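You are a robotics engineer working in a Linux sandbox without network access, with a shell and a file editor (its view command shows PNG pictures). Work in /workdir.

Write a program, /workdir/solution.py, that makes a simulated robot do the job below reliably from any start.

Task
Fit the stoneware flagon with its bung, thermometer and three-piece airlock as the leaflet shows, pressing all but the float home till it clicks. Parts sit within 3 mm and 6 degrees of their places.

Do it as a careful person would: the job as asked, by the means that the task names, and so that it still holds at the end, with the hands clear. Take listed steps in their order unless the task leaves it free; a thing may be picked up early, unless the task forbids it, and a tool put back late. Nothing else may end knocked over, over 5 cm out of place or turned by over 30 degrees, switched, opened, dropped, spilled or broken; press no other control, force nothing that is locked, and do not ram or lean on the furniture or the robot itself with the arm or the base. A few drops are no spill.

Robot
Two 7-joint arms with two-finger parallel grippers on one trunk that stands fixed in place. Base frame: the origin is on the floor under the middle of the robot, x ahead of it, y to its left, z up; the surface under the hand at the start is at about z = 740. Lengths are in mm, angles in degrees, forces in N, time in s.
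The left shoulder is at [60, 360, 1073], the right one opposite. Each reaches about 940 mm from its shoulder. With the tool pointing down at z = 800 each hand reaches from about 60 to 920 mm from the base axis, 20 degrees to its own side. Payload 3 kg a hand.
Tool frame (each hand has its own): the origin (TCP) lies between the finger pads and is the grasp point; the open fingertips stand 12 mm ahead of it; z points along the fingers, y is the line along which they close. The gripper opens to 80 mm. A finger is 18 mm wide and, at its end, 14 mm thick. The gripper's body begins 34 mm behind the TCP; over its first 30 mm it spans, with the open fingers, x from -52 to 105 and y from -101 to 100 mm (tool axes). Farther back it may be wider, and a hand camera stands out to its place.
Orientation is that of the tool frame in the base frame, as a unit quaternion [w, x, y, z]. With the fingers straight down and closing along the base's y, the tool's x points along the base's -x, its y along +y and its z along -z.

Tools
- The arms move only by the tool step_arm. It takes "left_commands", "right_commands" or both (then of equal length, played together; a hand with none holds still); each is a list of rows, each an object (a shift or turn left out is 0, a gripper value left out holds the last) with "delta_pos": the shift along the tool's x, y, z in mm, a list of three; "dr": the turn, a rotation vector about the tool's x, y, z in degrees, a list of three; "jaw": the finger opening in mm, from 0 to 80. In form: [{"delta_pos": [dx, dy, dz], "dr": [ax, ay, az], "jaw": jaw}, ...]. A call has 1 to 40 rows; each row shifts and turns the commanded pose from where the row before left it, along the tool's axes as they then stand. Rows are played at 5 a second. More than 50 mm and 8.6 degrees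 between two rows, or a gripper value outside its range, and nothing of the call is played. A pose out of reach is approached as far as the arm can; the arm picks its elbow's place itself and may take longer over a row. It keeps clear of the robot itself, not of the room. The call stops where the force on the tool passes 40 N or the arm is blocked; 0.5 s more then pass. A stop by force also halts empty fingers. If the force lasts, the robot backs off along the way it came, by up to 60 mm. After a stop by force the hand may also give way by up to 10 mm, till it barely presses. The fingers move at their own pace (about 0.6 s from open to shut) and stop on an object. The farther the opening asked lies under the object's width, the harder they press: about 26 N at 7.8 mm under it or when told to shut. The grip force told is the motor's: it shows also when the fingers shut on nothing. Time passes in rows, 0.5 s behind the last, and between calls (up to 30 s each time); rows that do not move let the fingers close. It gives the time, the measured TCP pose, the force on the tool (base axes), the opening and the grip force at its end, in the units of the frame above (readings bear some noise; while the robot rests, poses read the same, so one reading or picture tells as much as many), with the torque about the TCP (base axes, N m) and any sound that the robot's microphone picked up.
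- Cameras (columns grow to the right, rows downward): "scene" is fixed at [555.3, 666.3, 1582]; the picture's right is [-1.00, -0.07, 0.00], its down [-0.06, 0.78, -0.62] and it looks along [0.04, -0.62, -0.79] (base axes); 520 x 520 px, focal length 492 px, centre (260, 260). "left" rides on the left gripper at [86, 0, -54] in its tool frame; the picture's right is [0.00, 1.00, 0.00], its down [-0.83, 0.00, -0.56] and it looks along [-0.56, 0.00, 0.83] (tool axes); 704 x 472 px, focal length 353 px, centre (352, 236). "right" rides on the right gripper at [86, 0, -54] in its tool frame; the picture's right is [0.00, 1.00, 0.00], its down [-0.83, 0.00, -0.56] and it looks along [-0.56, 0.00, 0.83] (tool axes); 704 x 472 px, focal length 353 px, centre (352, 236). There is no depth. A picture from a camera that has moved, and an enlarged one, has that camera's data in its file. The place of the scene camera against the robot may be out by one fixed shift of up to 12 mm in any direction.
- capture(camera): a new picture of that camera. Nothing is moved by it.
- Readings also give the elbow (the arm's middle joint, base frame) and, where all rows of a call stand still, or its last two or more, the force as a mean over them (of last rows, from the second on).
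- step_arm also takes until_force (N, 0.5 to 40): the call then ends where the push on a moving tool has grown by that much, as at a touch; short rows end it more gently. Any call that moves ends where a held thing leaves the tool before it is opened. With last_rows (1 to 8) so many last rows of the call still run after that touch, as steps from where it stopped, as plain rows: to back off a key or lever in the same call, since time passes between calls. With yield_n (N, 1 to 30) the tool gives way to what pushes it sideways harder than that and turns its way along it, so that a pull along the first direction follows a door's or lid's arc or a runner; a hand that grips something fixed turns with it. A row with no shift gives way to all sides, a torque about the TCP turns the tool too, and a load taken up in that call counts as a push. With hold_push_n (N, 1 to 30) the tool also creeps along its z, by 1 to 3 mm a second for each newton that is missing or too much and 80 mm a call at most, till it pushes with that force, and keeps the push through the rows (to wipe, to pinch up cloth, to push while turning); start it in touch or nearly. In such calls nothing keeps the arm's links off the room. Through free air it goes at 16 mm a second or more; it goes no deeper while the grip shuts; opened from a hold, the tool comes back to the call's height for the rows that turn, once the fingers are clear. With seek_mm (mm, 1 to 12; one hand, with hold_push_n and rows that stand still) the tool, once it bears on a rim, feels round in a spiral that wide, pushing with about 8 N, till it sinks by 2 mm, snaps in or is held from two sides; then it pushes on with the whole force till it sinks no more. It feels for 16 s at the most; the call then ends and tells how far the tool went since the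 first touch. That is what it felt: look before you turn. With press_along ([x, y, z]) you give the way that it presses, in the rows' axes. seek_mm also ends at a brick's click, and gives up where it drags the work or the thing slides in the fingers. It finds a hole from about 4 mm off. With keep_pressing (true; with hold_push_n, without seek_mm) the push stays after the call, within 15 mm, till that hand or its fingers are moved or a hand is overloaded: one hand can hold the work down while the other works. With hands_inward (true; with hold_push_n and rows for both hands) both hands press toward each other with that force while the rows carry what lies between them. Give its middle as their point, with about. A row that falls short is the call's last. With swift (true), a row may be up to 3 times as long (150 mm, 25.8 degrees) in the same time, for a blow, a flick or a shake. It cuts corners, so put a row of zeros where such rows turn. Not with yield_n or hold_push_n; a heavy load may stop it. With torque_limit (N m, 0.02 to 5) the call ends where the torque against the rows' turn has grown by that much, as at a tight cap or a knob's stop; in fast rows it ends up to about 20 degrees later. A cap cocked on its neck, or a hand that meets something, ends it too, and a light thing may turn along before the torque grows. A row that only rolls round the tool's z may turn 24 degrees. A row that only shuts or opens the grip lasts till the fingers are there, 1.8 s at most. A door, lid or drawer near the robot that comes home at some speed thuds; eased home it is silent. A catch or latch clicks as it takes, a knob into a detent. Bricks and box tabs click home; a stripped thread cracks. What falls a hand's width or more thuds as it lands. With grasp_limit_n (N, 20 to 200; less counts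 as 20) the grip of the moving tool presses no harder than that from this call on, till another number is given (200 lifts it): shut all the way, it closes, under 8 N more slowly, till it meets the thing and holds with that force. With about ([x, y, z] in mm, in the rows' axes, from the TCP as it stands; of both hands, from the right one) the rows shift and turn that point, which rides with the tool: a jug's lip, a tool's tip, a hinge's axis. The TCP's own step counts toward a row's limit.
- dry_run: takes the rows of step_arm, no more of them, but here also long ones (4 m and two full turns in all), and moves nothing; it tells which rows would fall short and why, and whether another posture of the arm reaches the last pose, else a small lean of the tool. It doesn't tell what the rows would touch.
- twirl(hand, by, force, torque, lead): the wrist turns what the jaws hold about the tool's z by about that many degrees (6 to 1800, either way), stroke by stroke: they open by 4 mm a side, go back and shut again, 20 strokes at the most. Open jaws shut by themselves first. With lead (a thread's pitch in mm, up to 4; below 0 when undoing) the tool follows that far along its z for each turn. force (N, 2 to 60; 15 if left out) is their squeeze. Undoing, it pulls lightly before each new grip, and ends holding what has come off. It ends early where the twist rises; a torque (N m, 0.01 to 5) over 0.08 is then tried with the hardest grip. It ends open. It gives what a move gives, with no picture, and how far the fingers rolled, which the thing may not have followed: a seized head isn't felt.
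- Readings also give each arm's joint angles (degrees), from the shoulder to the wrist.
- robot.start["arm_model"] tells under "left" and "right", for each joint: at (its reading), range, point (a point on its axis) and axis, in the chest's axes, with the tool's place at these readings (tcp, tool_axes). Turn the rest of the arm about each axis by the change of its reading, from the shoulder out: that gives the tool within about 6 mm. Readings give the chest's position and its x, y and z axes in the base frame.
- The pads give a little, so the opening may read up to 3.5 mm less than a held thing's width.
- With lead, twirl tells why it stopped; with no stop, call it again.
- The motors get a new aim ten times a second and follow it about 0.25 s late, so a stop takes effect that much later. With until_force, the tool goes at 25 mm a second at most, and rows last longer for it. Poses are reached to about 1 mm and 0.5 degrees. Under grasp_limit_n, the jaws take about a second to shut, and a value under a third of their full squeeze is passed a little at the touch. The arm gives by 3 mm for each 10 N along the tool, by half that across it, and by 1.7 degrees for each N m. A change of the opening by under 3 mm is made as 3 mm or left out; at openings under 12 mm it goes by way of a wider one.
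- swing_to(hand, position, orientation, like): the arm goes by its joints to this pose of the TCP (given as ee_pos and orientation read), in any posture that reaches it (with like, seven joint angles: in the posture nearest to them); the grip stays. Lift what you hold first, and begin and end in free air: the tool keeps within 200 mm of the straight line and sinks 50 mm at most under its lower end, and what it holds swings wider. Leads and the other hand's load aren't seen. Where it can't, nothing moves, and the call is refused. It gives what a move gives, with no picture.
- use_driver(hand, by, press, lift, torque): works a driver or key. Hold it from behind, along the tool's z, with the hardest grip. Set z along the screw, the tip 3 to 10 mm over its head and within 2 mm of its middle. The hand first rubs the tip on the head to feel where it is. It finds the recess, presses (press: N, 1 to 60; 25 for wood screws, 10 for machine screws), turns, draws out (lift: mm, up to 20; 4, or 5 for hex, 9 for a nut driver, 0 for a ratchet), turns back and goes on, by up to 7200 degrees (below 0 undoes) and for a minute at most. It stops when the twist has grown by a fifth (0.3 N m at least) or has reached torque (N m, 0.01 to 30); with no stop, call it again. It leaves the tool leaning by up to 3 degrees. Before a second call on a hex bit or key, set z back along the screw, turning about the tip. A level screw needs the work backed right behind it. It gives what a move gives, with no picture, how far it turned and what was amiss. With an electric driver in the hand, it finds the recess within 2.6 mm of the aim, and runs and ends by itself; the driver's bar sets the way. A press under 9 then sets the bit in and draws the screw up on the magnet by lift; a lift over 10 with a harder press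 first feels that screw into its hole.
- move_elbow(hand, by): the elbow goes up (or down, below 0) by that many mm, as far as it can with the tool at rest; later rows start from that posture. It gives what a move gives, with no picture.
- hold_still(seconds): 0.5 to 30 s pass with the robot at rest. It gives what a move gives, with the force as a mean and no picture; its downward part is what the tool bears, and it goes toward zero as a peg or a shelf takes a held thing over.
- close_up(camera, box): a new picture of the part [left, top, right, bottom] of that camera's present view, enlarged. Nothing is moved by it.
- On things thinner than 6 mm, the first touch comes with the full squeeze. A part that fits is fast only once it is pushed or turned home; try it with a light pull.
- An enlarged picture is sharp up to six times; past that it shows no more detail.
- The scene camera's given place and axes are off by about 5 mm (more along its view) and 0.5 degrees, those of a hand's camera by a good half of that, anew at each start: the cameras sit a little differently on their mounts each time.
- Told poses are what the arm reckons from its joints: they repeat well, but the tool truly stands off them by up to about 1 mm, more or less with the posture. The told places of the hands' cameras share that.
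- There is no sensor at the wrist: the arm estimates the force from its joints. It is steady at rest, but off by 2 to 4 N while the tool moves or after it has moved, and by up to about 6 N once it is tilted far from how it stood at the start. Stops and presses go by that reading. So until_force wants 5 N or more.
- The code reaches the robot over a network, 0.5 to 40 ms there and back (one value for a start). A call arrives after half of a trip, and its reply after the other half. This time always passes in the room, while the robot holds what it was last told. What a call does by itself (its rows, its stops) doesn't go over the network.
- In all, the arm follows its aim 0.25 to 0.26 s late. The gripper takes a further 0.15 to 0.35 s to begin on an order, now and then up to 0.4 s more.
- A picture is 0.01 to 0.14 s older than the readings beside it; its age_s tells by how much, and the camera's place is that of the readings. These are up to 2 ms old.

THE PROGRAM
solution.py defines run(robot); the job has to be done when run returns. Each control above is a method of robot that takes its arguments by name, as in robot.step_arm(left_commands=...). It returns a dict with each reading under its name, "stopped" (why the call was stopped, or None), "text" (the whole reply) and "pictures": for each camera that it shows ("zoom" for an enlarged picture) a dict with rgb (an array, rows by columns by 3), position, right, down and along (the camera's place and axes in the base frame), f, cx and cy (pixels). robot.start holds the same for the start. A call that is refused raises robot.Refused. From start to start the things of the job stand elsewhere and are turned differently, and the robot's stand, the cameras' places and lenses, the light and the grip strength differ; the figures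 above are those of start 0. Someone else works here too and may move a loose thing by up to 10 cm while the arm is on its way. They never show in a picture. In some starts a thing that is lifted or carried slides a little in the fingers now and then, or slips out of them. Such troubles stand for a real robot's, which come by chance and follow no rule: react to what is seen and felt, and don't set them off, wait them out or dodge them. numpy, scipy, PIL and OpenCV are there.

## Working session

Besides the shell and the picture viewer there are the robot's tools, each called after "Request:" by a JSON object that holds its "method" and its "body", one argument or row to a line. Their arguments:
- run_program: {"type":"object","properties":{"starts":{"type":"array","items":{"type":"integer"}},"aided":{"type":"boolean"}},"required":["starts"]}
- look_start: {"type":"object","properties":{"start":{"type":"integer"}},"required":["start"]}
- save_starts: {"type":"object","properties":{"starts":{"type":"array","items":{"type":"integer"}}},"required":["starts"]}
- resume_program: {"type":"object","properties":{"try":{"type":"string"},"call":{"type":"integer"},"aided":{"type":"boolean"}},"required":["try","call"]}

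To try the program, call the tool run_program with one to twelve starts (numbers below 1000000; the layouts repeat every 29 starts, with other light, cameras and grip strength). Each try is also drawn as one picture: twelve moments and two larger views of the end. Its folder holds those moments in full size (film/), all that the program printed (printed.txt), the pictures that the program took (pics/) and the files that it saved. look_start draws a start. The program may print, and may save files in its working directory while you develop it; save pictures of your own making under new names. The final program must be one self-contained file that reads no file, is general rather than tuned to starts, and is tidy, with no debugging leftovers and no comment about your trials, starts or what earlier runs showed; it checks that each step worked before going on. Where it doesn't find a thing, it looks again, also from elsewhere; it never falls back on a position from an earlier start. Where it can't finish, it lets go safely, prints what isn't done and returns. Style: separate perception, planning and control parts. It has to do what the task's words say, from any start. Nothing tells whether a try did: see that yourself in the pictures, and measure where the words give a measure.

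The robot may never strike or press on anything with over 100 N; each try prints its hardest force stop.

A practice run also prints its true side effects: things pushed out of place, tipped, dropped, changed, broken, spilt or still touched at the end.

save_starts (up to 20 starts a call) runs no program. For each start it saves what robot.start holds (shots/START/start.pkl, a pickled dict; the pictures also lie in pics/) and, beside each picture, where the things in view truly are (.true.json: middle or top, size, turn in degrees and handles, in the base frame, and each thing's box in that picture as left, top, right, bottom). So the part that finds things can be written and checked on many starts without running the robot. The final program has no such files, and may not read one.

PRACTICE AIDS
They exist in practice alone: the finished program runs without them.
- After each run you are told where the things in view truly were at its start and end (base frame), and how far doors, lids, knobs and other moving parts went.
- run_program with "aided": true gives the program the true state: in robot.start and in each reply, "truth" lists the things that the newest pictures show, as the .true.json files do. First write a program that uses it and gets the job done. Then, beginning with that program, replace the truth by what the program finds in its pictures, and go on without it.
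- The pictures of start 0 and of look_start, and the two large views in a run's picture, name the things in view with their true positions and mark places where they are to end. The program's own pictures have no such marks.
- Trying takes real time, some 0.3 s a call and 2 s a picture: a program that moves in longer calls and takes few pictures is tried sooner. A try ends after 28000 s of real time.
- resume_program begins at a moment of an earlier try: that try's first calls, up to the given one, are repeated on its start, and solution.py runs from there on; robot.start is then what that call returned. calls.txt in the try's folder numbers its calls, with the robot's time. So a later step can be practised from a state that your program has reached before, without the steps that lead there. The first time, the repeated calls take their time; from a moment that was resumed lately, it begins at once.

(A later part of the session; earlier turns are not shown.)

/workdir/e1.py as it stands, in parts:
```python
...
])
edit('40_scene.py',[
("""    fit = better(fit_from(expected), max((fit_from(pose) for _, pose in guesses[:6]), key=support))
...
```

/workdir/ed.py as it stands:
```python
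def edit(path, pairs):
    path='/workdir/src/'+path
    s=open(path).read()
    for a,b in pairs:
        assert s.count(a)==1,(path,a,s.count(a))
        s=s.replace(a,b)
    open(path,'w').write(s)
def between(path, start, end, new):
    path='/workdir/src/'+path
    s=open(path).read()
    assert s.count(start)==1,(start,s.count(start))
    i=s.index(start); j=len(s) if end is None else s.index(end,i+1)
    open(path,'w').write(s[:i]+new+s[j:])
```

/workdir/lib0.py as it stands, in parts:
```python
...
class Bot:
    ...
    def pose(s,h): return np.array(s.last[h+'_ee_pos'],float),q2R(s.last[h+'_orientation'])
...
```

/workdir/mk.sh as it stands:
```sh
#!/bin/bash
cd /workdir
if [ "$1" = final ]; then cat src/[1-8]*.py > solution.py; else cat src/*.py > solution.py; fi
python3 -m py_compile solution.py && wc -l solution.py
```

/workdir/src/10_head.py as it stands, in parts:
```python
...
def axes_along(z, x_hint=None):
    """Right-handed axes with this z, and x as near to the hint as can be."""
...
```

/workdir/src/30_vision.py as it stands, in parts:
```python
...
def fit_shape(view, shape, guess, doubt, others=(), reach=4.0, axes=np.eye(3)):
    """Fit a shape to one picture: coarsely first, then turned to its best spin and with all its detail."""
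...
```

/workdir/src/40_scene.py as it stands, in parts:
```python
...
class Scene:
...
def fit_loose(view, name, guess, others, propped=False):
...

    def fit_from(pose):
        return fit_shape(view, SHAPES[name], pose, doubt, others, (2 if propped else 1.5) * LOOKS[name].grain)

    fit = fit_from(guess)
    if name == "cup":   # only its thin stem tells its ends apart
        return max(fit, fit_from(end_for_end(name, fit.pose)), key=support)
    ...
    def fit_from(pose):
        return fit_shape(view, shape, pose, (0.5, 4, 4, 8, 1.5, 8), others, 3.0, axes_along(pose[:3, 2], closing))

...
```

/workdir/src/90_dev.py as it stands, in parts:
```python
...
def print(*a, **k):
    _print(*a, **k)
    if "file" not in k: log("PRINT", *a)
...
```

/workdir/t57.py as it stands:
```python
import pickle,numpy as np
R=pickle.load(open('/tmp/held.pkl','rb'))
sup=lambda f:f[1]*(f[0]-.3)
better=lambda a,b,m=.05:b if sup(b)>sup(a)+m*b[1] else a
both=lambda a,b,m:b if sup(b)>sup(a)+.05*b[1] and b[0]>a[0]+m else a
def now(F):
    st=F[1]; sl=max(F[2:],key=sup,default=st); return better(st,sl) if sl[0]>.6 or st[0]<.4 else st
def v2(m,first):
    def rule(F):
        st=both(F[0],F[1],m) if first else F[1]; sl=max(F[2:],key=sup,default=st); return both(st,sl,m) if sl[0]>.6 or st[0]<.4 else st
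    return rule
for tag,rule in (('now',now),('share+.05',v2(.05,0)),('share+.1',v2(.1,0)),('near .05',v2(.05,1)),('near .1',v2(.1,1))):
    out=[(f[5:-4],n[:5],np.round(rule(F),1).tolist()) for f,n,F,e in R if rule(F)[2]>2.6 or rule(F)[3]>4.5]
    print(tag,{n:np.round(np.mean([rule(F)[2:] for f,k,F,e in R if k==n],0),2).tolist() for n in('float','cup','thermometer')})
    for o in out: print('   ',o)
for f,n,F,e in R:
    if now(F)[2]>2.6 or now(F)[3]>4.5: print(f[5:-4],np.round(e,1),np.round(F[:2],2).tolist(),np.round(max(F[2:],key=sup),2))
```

```bash
cd /workdir && cat >> t57.py <<'EOF'
def plain(F):
    st=better(F[0],F[1]); sl=max(F[2:],key=sup,default=st); return better(st,sl) if sl[0]>.6 or st[0]<.4 else st
print('plain',[(f[5:-4],n[:5],np.round(plain(F),1).tolist()) for f,n,F,e in R if plain(F)[2]>2.6 or plain(F)[3]>4.5], min(plain(F)[0] for f,n,F,e in R))
EOF
python3 t57.py | tail -1; python3 - <<'EOF'
from ed import *
edit('40_scene.py',[("""    def fit_from(pose):
        return fit_shape(view, shape, pose, (0.5, 4, 4, 8, 1.5, 8), others, 3.0, axes_along(pose[:3, 2], closing))

    steady, fits = fit_from(expected), [fit_from(pose) for _, pose in guesses[:6]]
""","""    def fit_from(pose, reach=3.0):
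        return fit_shape(view, shape, pose, (0.5, 4, 4, 8, 1.5, 8), others, reach, axes_along(pose[:3, 2], closing))

    steady = better(fit_from(expected, reach=1.0), fit_from(expected))
    fits = [fit_from(pose) for _, pose in guesses[:6]]
""")])
EOF
./mk.sh
```

```text
plain [('031_start17/v0268', 'therm', [0.8, 134.0, 5.7, 5.3]), ('043_start135/v0122', 'therm', [0.8, 66.0, 2.1, 4.5])] 0.5163043478260869
2133 solution.py
```

Request:
{"method": "run_program", "body": {
  "starts": [164,153],
  "aided": true
}}

```text
start 164: the program ran to its end; ended at 339 s after 293 calls; force stops 0; side effects: none; picture: runs/044_start164/film.png
truly, at the start (base frame, mm): stoneware flagon middle [708.0, -23.0, 799.0], turned -108.0 degrees; airlock float middle [585.0, 190.0, 759.0], turned 58.0 degrees; two-hole bung middle [561.0, -73.0, 755.0], turned 4.0 degrees; thermometer middle [709.0, -243.0, 800.0], turned -66.0 degrees; airlock cup middle [571.0, -187.0, 756.0], turned -122.0 degrees; airlock cap middle [506.0, 81.0, 747.0], turned -134.0 degrees; leaflet middle [940.0, 163.0, 873.0], turned -96.0 degrees; oak block middle [693.0, -210.0, 758.0], turned -66.0 degrees
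truly, at the end (base frame, mm): stoneware flagon middle [708.0, -24.0, 799.0], turned -109.0 degrees; airlock float middle [698.0, -22.0, 900.0], turned 60.0 degrees; two-hole bung middle [708.0, -24.0, 857.0], turned -15.0 degrees; thermometer middle [724.0, -28.0, 863.0], turned -64.0 degrees; airlock cup middle [696.0, -21.0, 883.0], turned 179.0 degrees; airlock cap middle [696.0, -21.0, 919.0], turned -161.0 degrees
bung: the bung is no longer under the fingers
All parts are fitted.

start 153: the program ran to its end; ended at 322 s after 273 calls; force stops 0; side effects: none; picture: runs/044_start153/film.png
truly, at the start (base frame, mm): stoneware flagon middle [730.0, 56.0, 799.0], turned -180.0 degrees; airlock float middle [621.0, 139.0, 759.0], turned -120.0 degrees; two-hole bung middle [709.0, 225.0, 755.0], turned -86.0 degrees; thermometer middle [769.0, -204.0, 800.0], turned -62.0 degrees; airlock cup middle [678.0, -130.0, 756.0], turned -166.0 degrees; airlock cap middle [564.0, 211.0, 747.0], turned 164.0 degrees; oak block middle [751.0, -171.0, 758.0], turned -62.0 degrees
truly, at the end (base frame, mm): stoneware flagon middle [729.0, 56.0, 799.0], turned -179.0 degrees; airlock float middle [725.0, 43.0, 900.0], turned -132.0 degrees; two-hole bung middle [729.0, 56.0, 857.0], turned 80.0 degrees; thermometer middle [732.0, 73.0, 863.0], turned -64.0 degrees; airlock cup middle [727.0, 44.0, 883.0], turned -106.0 degrees; airlock cap middle [727.0, 44.0, 919.0], turned 165.0 degrees
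All parts are fitted.
```

```bash
cd /workdir && cat mk.sh && ./mk.sh final && wc -l solution.py && python3 -m py_compile solution.py && ls && grep -n "open(\|pickle\|truth\|import " solution.py
```

```text
#!/bin/bash
cd /workdir
if [ "$1" = final ]; then cat src/[1-8]*.py > solution.py; else cat src/*.py > solution.py; fi
python3 -m py_compile solution.py && wc -l solution.py
2004 solution.py
2004 solution.py
__pycache__
dev.py
e1.py
ed.py
ex1.py
ex2.py
ex3.py
ex4.py
ex5.py
ex6.py
ex7.py
ex8.py
ex9.py
lg.sh
lib0.py
mk.sh
mont.py
pics
runs
script_flip.py
shots
sm.py
solution.py
src
src_bak1
src_bak2
src_bak3
src_bak4
src_bak5
st.sh
start0
t1.py
t10.py
t11.py
t12.py
t13.py
t14.py
t15.py
t16.py
t17.py
t18.py
t19.py
t2.py
t20.py
t21.py
t22.py
t23.py
t24.py
t25.py
t26.py
t27.py
t28.py
t29.py
t3.py
t30.py
t31.py
t32.py
t33.py
t34.py
t35.py
t36.py
t37.py
t38.py
t39.py
t4.py
t40.py
t41.py
t42.py
t43.py
t44.py
t45.py
t46.py
t47.py
t48.py
t49.py
t5.py
t50.py
t51.py
t52.py
t53.py
t54.py
t55.py
t56.py
t57.py
t6.py
t7.py
t8.py
t9.py
v
8:import copy
9:import itertools
10:from collections import Counter, namedtuple
11:from dataclasses import dataclass
13:import cv2
14:import numpy as np
15:from scipy.spatial.transform import Rotation
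```

```bash
cd /workdir && sed -n 1,520p solution.py
```

```text
"""Fit a stoneware flagon with its bung, thermometer and three-piece airlock.

After the shapes of the things and the link to the robot come perception (finding those shapes in
the hand cameras' pictures), planning (reach, clearance and the choice of grasps) and control.
Lengths are in mm, angles in degrees, forces in N.  A pose is a 4 x 4 matrix; a part's own z
runs along its axis, from the end that goes in first.
"""
import copy
import itertools
from collections import Counter, namedtuple
from dataclasses import dataclass

import cv2
import numpy as np
from scipy.spatial.transform import Rotation

X, Y, Z = np.eye(3)
TABLE_Z = 740.0
PAD_Z = 3.0         # the middle of the finger pads, along the tool's z
HANDS = ("left", "right")


def unit(v):
    v = np.asarray(v, float)
    return v / np.maximum(np.linalg.norm(v, axis=-1, keepdims=True), 1e-9)


def make_pose(position=(0, 0, 0), rotation=np.eye(3)):
    pose = np.eye(4)
    pose[:3, :3], pose[:3, 3] = rotation, position
    return pose


def turn(axis, degrees):
    return Rotation.from_rotvec(np.asarray(axis, float) * degrees, degrees=True).as_matrix()


def turn_between(first, second):
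    """Rotation vector, in the base frame, that takes one pose's axes to the other's."""
    return Rotation.from_matrix(second[:3, :3] @ first[:3, :3].T).as_rotvec(degrees=True)


def axes_along(z, x_hint=None):
    """Right-handed axes with this z, and x as near to the hint as can be."""
    z = unit(z)
    if x_hint is None:
        x_hint = X if abs(z[0]) < 0.9 else Y
    x = unit(x_hint - z * (z @ x_hint))
    return np.stack([x, np.cross(z, x), z], axis=1)


def heading(degrees):
    return turn(Z, degrees)[:, 0]


def bearing(vector):
    return float(np.degrees(np.arctan2(vector[1], vector[0])))


def angle(a, b):
    return float(np.degrees(np.arccos(np.clip(unit(a) @ unit(b), -1, 1))))


def carry(pose, points):
    return np.asarray(points, float) @ pose[:3, :3].T + pose[:3, 3]


def into(pose, points):
    return (np.asarray(points, float) - pose[:3, 3]) @ pose[:3, :3]


def shifted(pose, shift):
    return make_pose(pose[:3, 3] + shift, pose[:3, :3])


def inverse(pose):
    return np.linalg.inv(pose)


# ======================================================================================
# Shapes
# ======================================================================================

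# Colour ranges: log brightness, log red/green and log blue/green, with the table as reference.
COLOURS = {
    "table": ((3.3, 5.3), (-0.47, -0.25), (-0.19, -0.04)),
    "white": ((4.0, 6.5), (-0.17, 0.10), (-0.24, 0.04)),
    "clear": ((4.0, 6.5), (-0.20, 0.16), (-0.24, 0.04)),
    "cream": ((3.9, 5.8), (-0.14, 0.10), (-0.40, -0.18)),
    "glaze": ((3.0, 5.3), (0.16, 0.50), (-0.80, -0.25)),
    "wood": ((3.2, 5.3), (0.18, 0.46), (-0.75, -0.42)),
    "rubber": ((2.8, 5.2), (0.50, 0.92), (-0.80, -0.42)),
    "red": ((2.3, 4.9), (0.30, 1.60), (-0.40, -0.05)),
    "vent": ((2.6, 4.8), (-0.20, 0.62), (-0.30, 0.10)),
    "blue": ((2.7, 5.4), (-0.90, 0.15), (0.13, 0.75)),
    "pad": ((2.6, 4.45), (-0.12, 0.16), (-0.22, 0.02)),
    "ink": ((2.0, 4.7), (-0.60, 0.10), (-0.05, 0.70)),
    "steel": ((2.0, 6.5), (-0.60, 0.90), (-0.80, 0.40)),
}
COLOUR_NAMES = list(COLOURS)
COLOUR_RANGES = np.array([COLOURS[name] for name in COLOUR_NAMES], np.float32)

# Points on visible edges, the edge's way there, the side that is not of the colour, and the colour.
Edges = namedtuple("Edges", "points tangents outward colours")


def edge_run(points, tangents, outward, colour):
    points = np.asarray(points, float).reshape(-1, 3)
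    return Edges(points, np.broadcast_to(tangents, points.shape), np.broadcast_to(outward, points.shape),
                 np.full(len(points), COLOUR_NAMES.index(colour)))


def straight_run(start, end, outward, colour, spacing):
    start, end = np.asarray(start, float), np.asarray(end, float)
    count = max(1, round(np.linalg.norm(end - start) / spacing))
    along = (np.arange(count)[:, None] + 0.5) / count
    return edge_run(start + along * (end - start), unit(end - start), outward, colour)


def joined(runs):
    return Edges(*(np.concatenate(column) for column in zip(*runs)))


def picked(edges, keep):
    return Edges(*(column[keep] for column in edges))


def placed(edges, pose):
    return Edges(carry(pose, edges.points), edges.tangents @ pose[:3, :3].T, edges.outward @ pose[:3, :3].T,
                 edges.colours)


def circle(radius, spacing):
    """Radial and tangential unit vectors all round a circle."""
    count = max(12, round(2 * np.pi * radius / spacing))
    phi = 2 * np.pi * np.arange(count) / count
    radial = np.stack([np.cos(phi), np.sin(phi), 0 * phi], axis=1)
    return radial, np.cross(Z, radial)


class Solid:
    spin_period = 0.0   # the least turn about its z that leaves its look unchanged; 0 if that is not searched for

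    def members(self, pose):
        return [(self, pose)]

    def openings(self, eye, spacing):
        return []

    def blocks_view(self, points, margin):
        return self.contains(points, margin)


class Lathe(Solid):
    """A solid of revolution.

    profile: (radius, height, colour of the stretch that starts there), from bottom to top.
    holes: (x, y, z, radius) of round openings in the end faces; the tiny ones are vents, which look grey.
    inside: (radius, height) of rings that are seen through the opening; the first is the edge of its floor.
    """

    def __init__(self, profile, holes=(), inside=(), spin_period=0.0):
        self.outline = np.array([corner[:2] for corner in profile], float)
        self.colours = [corner[2] for corner in profile[:-1]]
        self.holes, self.inside, self.spin_period = holes, inside, spin_period
        self.ways = unit(np.diff(self.outline, axis=0))
        self.normals = np.stack([self.ways[:, 1], -self.ways[:, 0]], axis=1)
        self.radius, self.length = self.outline.max(axis=0)
        self.centre = Z * self.length / 2
        self.size = float(np.hypot(self.radius, self.length / 2))

    def hull(self):
        """Points all round the corners of the profile."""
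        return np.array([radius * heading(phi) + height * Z for radius, height in self.outline
                         for phi in range(0, 360, 30)])

    def radius_at(self, heights):
        rising = self.outline[:, 1] + 1e-6 * np.arange(len(self.outline))
        return np.interp(heights, rising, self.outline[:, 0], left=-1.0, right=-1.0)

    def contains(self, points, margin=0.0):
        height = points[..., 2]
        within = (height > -margin) & (height < self.length + margin)
        radius = self.radius_at(np.clip(height, 0.01, self.length - 0.01))
        return within & (np.hypot(points[..., 0], points[..., 1]) < radius + margin)

    def blocks_view(self, points, margin):
        bore, floor = self.inside[0] if self.inside else (0, 0)
        hollow = (np.hypot(points[..., 0], points[..., 1]) < bore - margin) & (points[..., 2] > floor + margin)
        return self.contains(points, margin) & ~hollow

    def distance(self, points):
        """Distance of the points from the surface, below zero inside."""
        flat = np.stack([np.hypot(points[..., 0], points[..., 1]), points[..., 2]], axis=-1)[..., None, :]
        start, span = self.outline[:-1], np.diff(self.outline, axis=0)
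        along = np.clip(((flat - start) * span).sum(-1) / (span ** 2).sum(-1), 0, 1)
        gap = np.linalg.norm(flat - start - along[..., None] * span, axis=-1).min(-1)
        return np.where(self.contains(points), -gap, gap)

    def edges(self, eye, spacing):
        return joined(self._flanks(eye, spacing) + self._rims(eye, spacing))

    def openings(self, eye, spacing):
        """The centre and the edges of each opening that faces the eye."""
        found = []
        for *centre, radius in self.holes:
            if radius * unit(eye - centre)[2] * np.sign(centre[2] - self.centre[2]) < 0.3 * spacing:
                continue
            radial, tangent = circle(radius, min(spacing, radius / 4))
            outward, colour = (radial, "vent") if radius < 1 else (-radial, self.colours[-1])
            runs = [edge_run(centre + radius * radial, tangent, outward, colour)]
            for ring_radius, height in self.inside:
                radial, tangent = circle(ring_radius, spacing)
                points = ring_radius * radial + height * Z
                at_mouth = points + (eye - points) * (centre[2] - height) / (eye[2] - height)
                seen = np.linalg.norm(at_mouth - centre, axis=1) < radius - 0.5
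                runs.append(edge_run(points[seen], tangent[seen], radial[seen], self.colours[-1]))
            found.append((np.array(centre), joined(runs)))
        return found

    def _flanks(self, eye, spacing):
        """The lines along which the view grazes each conical stretch."""
        runs, reach, bearing = [], np.hypot(eye[0], eye[1]), np.arctan2(eye[1], eye[0])
        for (r0, z0), (r1, z1), (nr, nz), colour in zip(self.outline, self.outline[1:], self.normals, self.colours):
            if abs(nr) * reach <= abs(r0 * nr + (z0 - eye[2]) * nz) or np.hypot(r1 - r0, z1 - z0) < spacing / 2:
                continue
            offset = np.arccos((r0 * nr + (z0 - eye[2]) * nz) / (nr * reach))
            for phi in (bearing - offset, bearing + offset):
                radial = np.array([np.cos(phi), np.sin(phi), 0.0])
                runs.append(straight_run(r0 * radial + z0 * Z, r1 * radial + z1 * Z, nr * radial + nz * Z,
                                         colour, spacing))
        return runs

    def _rims(self, eye, spacing):
        """The arcs where two stretches meet at the outline or change colour."""
        runs = []
        for k in range(1, len(self.outline) - 1):
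            radius, height = self.outline[k]
            radial, tangent = circle(radius, spacing)
            points = radius * radial + height * Z
            below, above = (n[0] * radial + n[1] * Z for n in self.normals[k - 1:k + 1])
            faces = [((eye - points) * normal).sum(1) > 0 for normal in (below, above)]
            if self.ways[k - 1, 0] * self.ways[k, 1] > self.ways[k - 1, 1] * self.ways[k, 0]:
                for keep, colour in ((faces[0] & ~faces[1], self.colours[k - 1]),
                                     (faces[1] & ~faces[0], self.colours[k])):
                    runs.append(edge_run(points[keep], tangent[keep], unit(below + above)[keep], colour))
            if self.colours[k - 1] != self.colours[k]:
                keep = faces[0] & faces[1]
                upward = self.ways[k, 0] * radial[keep] + self.ways[k, 1] * Z
                marked_below = COLOUR_NAMES.index(self.colours[k - 1]) > COLOUR_NAMES.index(self.colours[k])
                runs.append(edge_run(points[keep], tangent[keep], upward if marked_below else -upward,
                                     self.colours[k - 1] if marked_below else self.colours[k]))
        return runs


class Prism(Solid):
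    """A convex polygon in y and z (corners anticlockwise), drawn out to both sides along x."""

    def __init__(self, corners, half_width, colour, seen_face=None):
        self.corners, self.half_width = np.array(corners, float), half_width
        self.colour, self.seen_face = colour, seen_face
        ways = unit(np.roll(self.corners, -1, axis=0) - self.corners)
        self.normals = np.vstack([np.stack([0 * ways[:, 0], ways[:, 1], -ways[:, 0]], axis=1), X, -X])
        self.levels = np.append((self.normals[:-2, 1:] * self.corners).sum(1), [half_width, half_width])
        self.centre = np.append(0.0, self.corners.mean(axis=0))
        self.size = float(np.hypot(half_width, np.linalg.norm(self.corners - self.centre[1:], axis=1).max()))

    def hull(self):
        return np.array([[x, *corner] for corner in self.corners for x in (-self.half_width, self.half_width)])

    def contains(self, points, margin=0.0):
        return (points @ self.normals.T - self.levels).max(-1) < margin

    def distance(self, points):
        heights = points @ self.normals.T - self.levels
        across, along = heights[..., :-2].max(-1), heights[..., -2:].max(-1)
        return np.where((across > 0) & (along > 0), np.hypot(across, along), np.maximum(across, along))

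    def edges(self, eye, spacing):
        count, runs = len(self.corners), []
        facing = self.normals @ eye > self.levels
        if self.seen_face is not None:
            facing &= np.arange(count + 2) == self.seen_face
        for k, corner in enumerate(self.corners):
            following = self.corners[(k + 1) % count]
            ridges = [((k - 1) % count, k, [-self.half_width, *corner], [self.half_width, *corner]),
                      (k, count, [self.half_width, *corner], [self.half_width, *following]),
                      (k, count + 1, [-self.half_width, *corner], [-self.half_width, *following])]
            for one, other, start, end in ridges:
                if facing[one] != facing[other]:
                    shown = one if facing[one] else other
                    outward = np.cross(np.subtract(end, start), self.normals[shown])
                    outward *= np.sign(outward @ self.normals[one + other - shown])
                    runs.append(straight_run(start, end, unit(outward), self.colour, spacing))
        return joined(runs or [edge_run([], X, X, self.colour)])


class Stack(Solid):
    """Solids that move as one, each given with its pose in the stack's frame."""

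    spin_period = 360.0

    def __init__(self, solids):
        self.solids = solids
        self.centre = Z * self.hull()[:, 2].mean()
        self.size = max(shape.size for shape, _ in solids)

    def members(self, pose):
        return [(shape, pose @ offset) for shape, offset in self.solids]

    def hull(self):
        return np.vstack([carry(offset, shape.hull()) for shape, offset in self.solids])


BIG_HOLE, SMALL_HOLE = -12.0, 17.0      # along the bung's x
SHAPES = {
    "flagon": Lathe([(0, 0, "cream"), (70, 0, "cream"), (74, 4, "cream"), (74, 66, "glaze"), (73.3, 74, "glaze"),
                     (66, 87, "glaze"), (50, 96, "glaze"), (32, 102, "glaze"), (32, 118, "glaze"), (0, 118, None)],
                    holes=[(0, 0, 117.8, 25.8)]),
    "bung": Lathe([(0, 0, "rubber"), (20.8, 0, "rubber"), (23.8, 5, "rubber"), (23.8, 16, "rubber"),
                   (28.5, 16, "rubber"), (28.5, 28.8, "rubber"), (27.3, 30, "rubber"), (0, 30, None)],
                  holes=[(x, 0, z, radius) for x, radius in ((BIG_HOLE, 5.1), (SMALL_HOLE, 2.7)) for z in (0, 30)],
                  spin_period=360.0),
    "thermometer": Lathe([(0, 0, "steel"), (0.6, 0, "steel"), (2.1, 4, "steel"), (2.1, 66, "blue"), (6, 66, "blue"),
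                          (6, 72.7, "white"), (6.35, 73.2, "white"), (6.35, 104.5, "white"), (6, 105, "blue"),
                          (6, 111, "blue"), (4.5, 113, "blue"), (0, 113, None)]),
    "cup": Lathe([(0, 0, "clear"), (3.4, 0, "clear"), (4.8, 5, "clear"), (4.8, 28, "clear"), (14, 28, "clear"),
                  (16, 30, "clear"), (16, 53.1, "ink"), (16, 53.9, "clear"), (16, 77.7, "clear"), (0, 77.7, None)],
                 holes=[(0, 0, 77.7, 14.1)], inside=[(14, 30), (16, 32), (5.5, 70.5), (4, 73)]),
    "float": Lathe([(0, 0, "white"), (10.53, 0, "white"), (10.53, 36.2, "white"), (9, 37.7, "white"),
                    (0, 37.7, None)]),
    "cap": Lathe([(0, 0, "red"), (18.9, 0, "red"), (19, 12, "red"), (17.7, 13, "red"), (0, 13, None)],
                 holes=[(*10.9 * heading(30 * k)[:2], 13, 0.9) for k in range(12)], spin_period=30.0),
    "block": Prism([(-30, 0), (30, 0), (30, 36), (-30, 36)], 65.0, "wood"),
    "leaflet": Prism([(-96, 0), (96, 0), (45, 265)], 210.0, "white", seen_face=2),
}
BORES = {"float": 7.5, "cap": 15.9}     # radii of the open lower ends
BARREL_MIDDLES = {"float": 19.0, "cap": 6.5, "cup": 52.8}   # these parts look much the same turned end for end
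PARTS = ("bung", "thermometer", "cup", "float", "cap")
FINGER = (Prism([(0, -5.5), (14.3, -5.5), (14.3, 11), (0, 11)], 8.75, "pad"),
          Prism([(8, -34), (27, -34), (16, -5.5), (8, -5.5)], 10.0, "white"))


@dataclass(frozen=True)
class Looks:
    """How a thing is searched for."""
    mark: tuple         # a point of it ...
    colour: str         # ... that shows this colour from all sides
    rests: tuple        # the leans of its axis at which it can rest on the table
    grain: float        # step of the search
    good: float = 0.55  # share of its edges that a true fit finds


LOOKS = {
    "leaflet": Looks((0, -70, 50), "white", (0,), 12.0, 0.3),
    "flagon": Looks((0, 0, 85), "glaze", (0,), 7.0, 0.3),
    "block": Looks((0, 0, 18), "wood", (0,), 5.0),
    "bung": Looks((0, 0, 20), "rubber", (0, 180, 68, 90), 3.5),
    "cap": Looks((0, 0, 7), "red", (0, 180, 90), 3.0, 0.42),
    "thermometer": Looks((0, 0, 109), "blue", (0, 87), 2.0, 0.5),
    "cup": Looks((0, 0, 42), "clear", (90, 180), 3.0),
    "float": Looks((0, 0, 19), "white", (0, 90, 180), 2.5),
}


@dataclass(frozen=True)
class Fitting:
    """Where a part belongs and how it is handled."""
    host: str           # the thing that takes it
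    seat: tuple         # its origin in the host's frame when it is home
    depth: float        # how far it goes in
    finger_stop: float  # the fingertips stay above this height on it
    clicks: bool = True
    snug: bool = False  # it has next to no lead-in, so its seat is felt for


FITTINGS = {
    "bung": Fitting("flagon", (0, 0, 102), 16, 18.5),
    "thermometer": Fitting("bung", (SMALL_HOLE, 0, -36), 66, 80),
    "cup": Fitting("bung", (BIG_HOLE, 0, 2), 28, 47),
    "float": Fitting("cup", (0, 0, 37), 41, 26, clicks=False),
    "cap": Fitting("cup", (0, 0, 68.5), 9.2, 1.5, snug=True),
}


# ======================================================================================
# The link to the robot
# ======================================================================================


class Setback(Exception):
    """A step did not work out; the job takes stock and tries again."""


class Link:
    """The robot and its latest readings."""

    def __init__(self, robot):
        self.robot, self.reading = robot, dict(robot.start)
        self.clicks = 0

    def call(self, control, **arguments):
        try:
            reply = getattr(self.robot, control)(**arguments)
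        except self.robot.Refused as refusal:
            raise Setback(f"{control} was refused: {refusal}") from refusal
        self.reading.update(reply)
        self.clicks += any(line.startswith("heard") and "snap" in line for line in reply["text"].splitlines())
        return reply

    def tool(self, hand):
        return make_pose(self.reading[f"{hand}_ee_pos"],
                         Rotation.from_quat(np.roll(self.reading[f"{hand}_orientation"], -1)).as_matrix())

    def opening(self, hand):
        return self.reading[f"{hand}_grip_width"]

    def force(self, hand):
        return np.array(self.reading[f"{hand}_contact_force"])

    def joints(self, hand):
        return self.reading[f"{hand}_joint angles"]

    def shoulder(self, hand):
        chest = make_pose(self.reading["chest position"], np.transpose(self.reading["chest axes"]))
        return carry(chest, self.reading["arm_model"][hand]["point"][0])


# ======================================================================================
# Perception
# ======================================================================================

TABLE_RGB = np.array([62, 92, 82], np.float32)
COLOUR_SLACK = np.array([0.3, 0.07, 0.07], np.float32)
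HELD_SHARE = 0.4    # the least share of its edges by which a held part is made out

# A fitted pose, the share of its edge points that were found where they belong, and how many it has in view.
Fit = namedtuple("Fit", "pose share count")


def support(fit):
    return fit.count * (fit.share - 0.3)


def colour_features(rgb):
    logs = np.log(rgb + 6)
    return np.stack([logs[..., 1], logs[..., 0] - logs[..., 1], logs[..., 2] - logs[..., 1]], axis=-1)


def likeness(features, ranges):
    """1 within a colour's ranges, falling to 0 outside them."""
    beyond = np.maximum(ranges[..., 0] - features, features - ranges[..., 1])
    return np.exp(-((np.maximum(beyond, 0) / COLOUR_SLACK) ** 2).sum(-1))


def contrast(first, second):
    """How clearly two colours differ, from 0 to 1; a change of light counts less than one of hue."""
    gap = np.linalg.norm((first - second) * np.array([0.55, 1, 1], np.float32), axis=-1)
    return np.clip((gap - 0.03) / 0.15, 0, 1)


def table_gains(rgb):
    """Channel gains that bring the table, the commonest colour in view, to its reference."""
    pixels = cv2.resize(rgb, None, fx=0.125, fy=0.125, interpolation=cv2.INTER_AREA).reshape(-1, 3).astype(np.float32)
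    green = pixels[pixels[:, 1] > 1.12 * pixels[:, 0]]
    return TABLE_RGB / np.median(green if len(green) > 50 else pixels, axis=0)


class View:
    """A picture, the pose of its camera, and what of the robot stands in its way."""

    def __init__(self, picture, pose, gains, screens=(), hand=None):
        self.rgb = picture["rgb"].astype(np.float32) * gains
        self.pose, self.eye, self.screens, self.hand = pose, pose[:3, 3], list(screens), hand
        self.focal = picture["f"]
        self.centre = np.array([picture["cx"], picture["cy"]]) - 0.5
        self.size = np.array(self.rgb.shape[1::-1])
        self._blurred = {}

    def project(self, points):
        local = into(self.pose, points)
        return self.centre + self.focal * local[..., :2] / np.maximum(local[..., 2:], 1.0)

    def unsquash(self, tool, opening, width):
        """From now on, take shapes as squashed from this width to the opening of the fingers."""
        squash = min(1.0, (opening + 1) / width)
        to_camera = inverse(self.pose) @ tool @ np.diag([1, squash, 1, 1]) @ inverse(tool)
        self.pose = make_pose(inverse(to_camera)[:3, 3], to_camera[:3, :3].T)
        self.eye, self.screens = self.pose[:3, 3], finger_solids(tool, opening / squash)

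    def pixels_per_mm(self, point):
        return self.focal / max(into(self.pose, point)[2], 1.0)

    def in_frame(self, pixels, border=2):
        return ((pixels > border) & (pixels < self.size - 1 - border)).all(-1)

    def on_level(self, pixels, height):
        """Where the rays through these pixels meet a level plane; NaN where they do not."""
        flat = (np.asarray(pixels, float) - self.centre) / self.focal
        rays = np.concatenate([flat, np.ones_like(flat[..., :1])], axis=-1) @ self.pose[:3, :3].T
        return self.eye + rays * (height - self.eye[2]) / np.where(rays[..., 2:] < -0.05, rays[..., 2:], np.nan)

    def blurred(self, sigma):
        sigma = 0.7 * 1.5 ** round(np.log(max(sigma, 0.7) / 0.7) / np.log(1.5))
        if sigma not in self._blurred:
            self._blurred[sigma] = cv2.GaussianBlur(self.rgb, (0, 0), sigma)
        return self._blurred[sigma]

    def colours_at(self, pixels, sigma):
        flat = pixels.reshape(-1, 2).astype(np.float32)
        padded = np.zeros((-(-len(flat) // 1024) * 1024, 2), np.float32)
        padded[:len(flat)] = flat
        found = cv2.remap(self.blurred(sigma), padded.reshape(-1, 1024, 2), None, cv2.INTER_LINEAR,
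                          borderMode=cv2.BORDER_REPLICATE)
        return found.reshape(-1, 3)[:len(flat)].reshape(*pixels.shape[:-1], 3)

    def colour_map(self, colour):
        return likeness(colour_features(self.blurred(1.0)), COLOUR_RANGES[COLOUR_NAMES.index(colour)])
```

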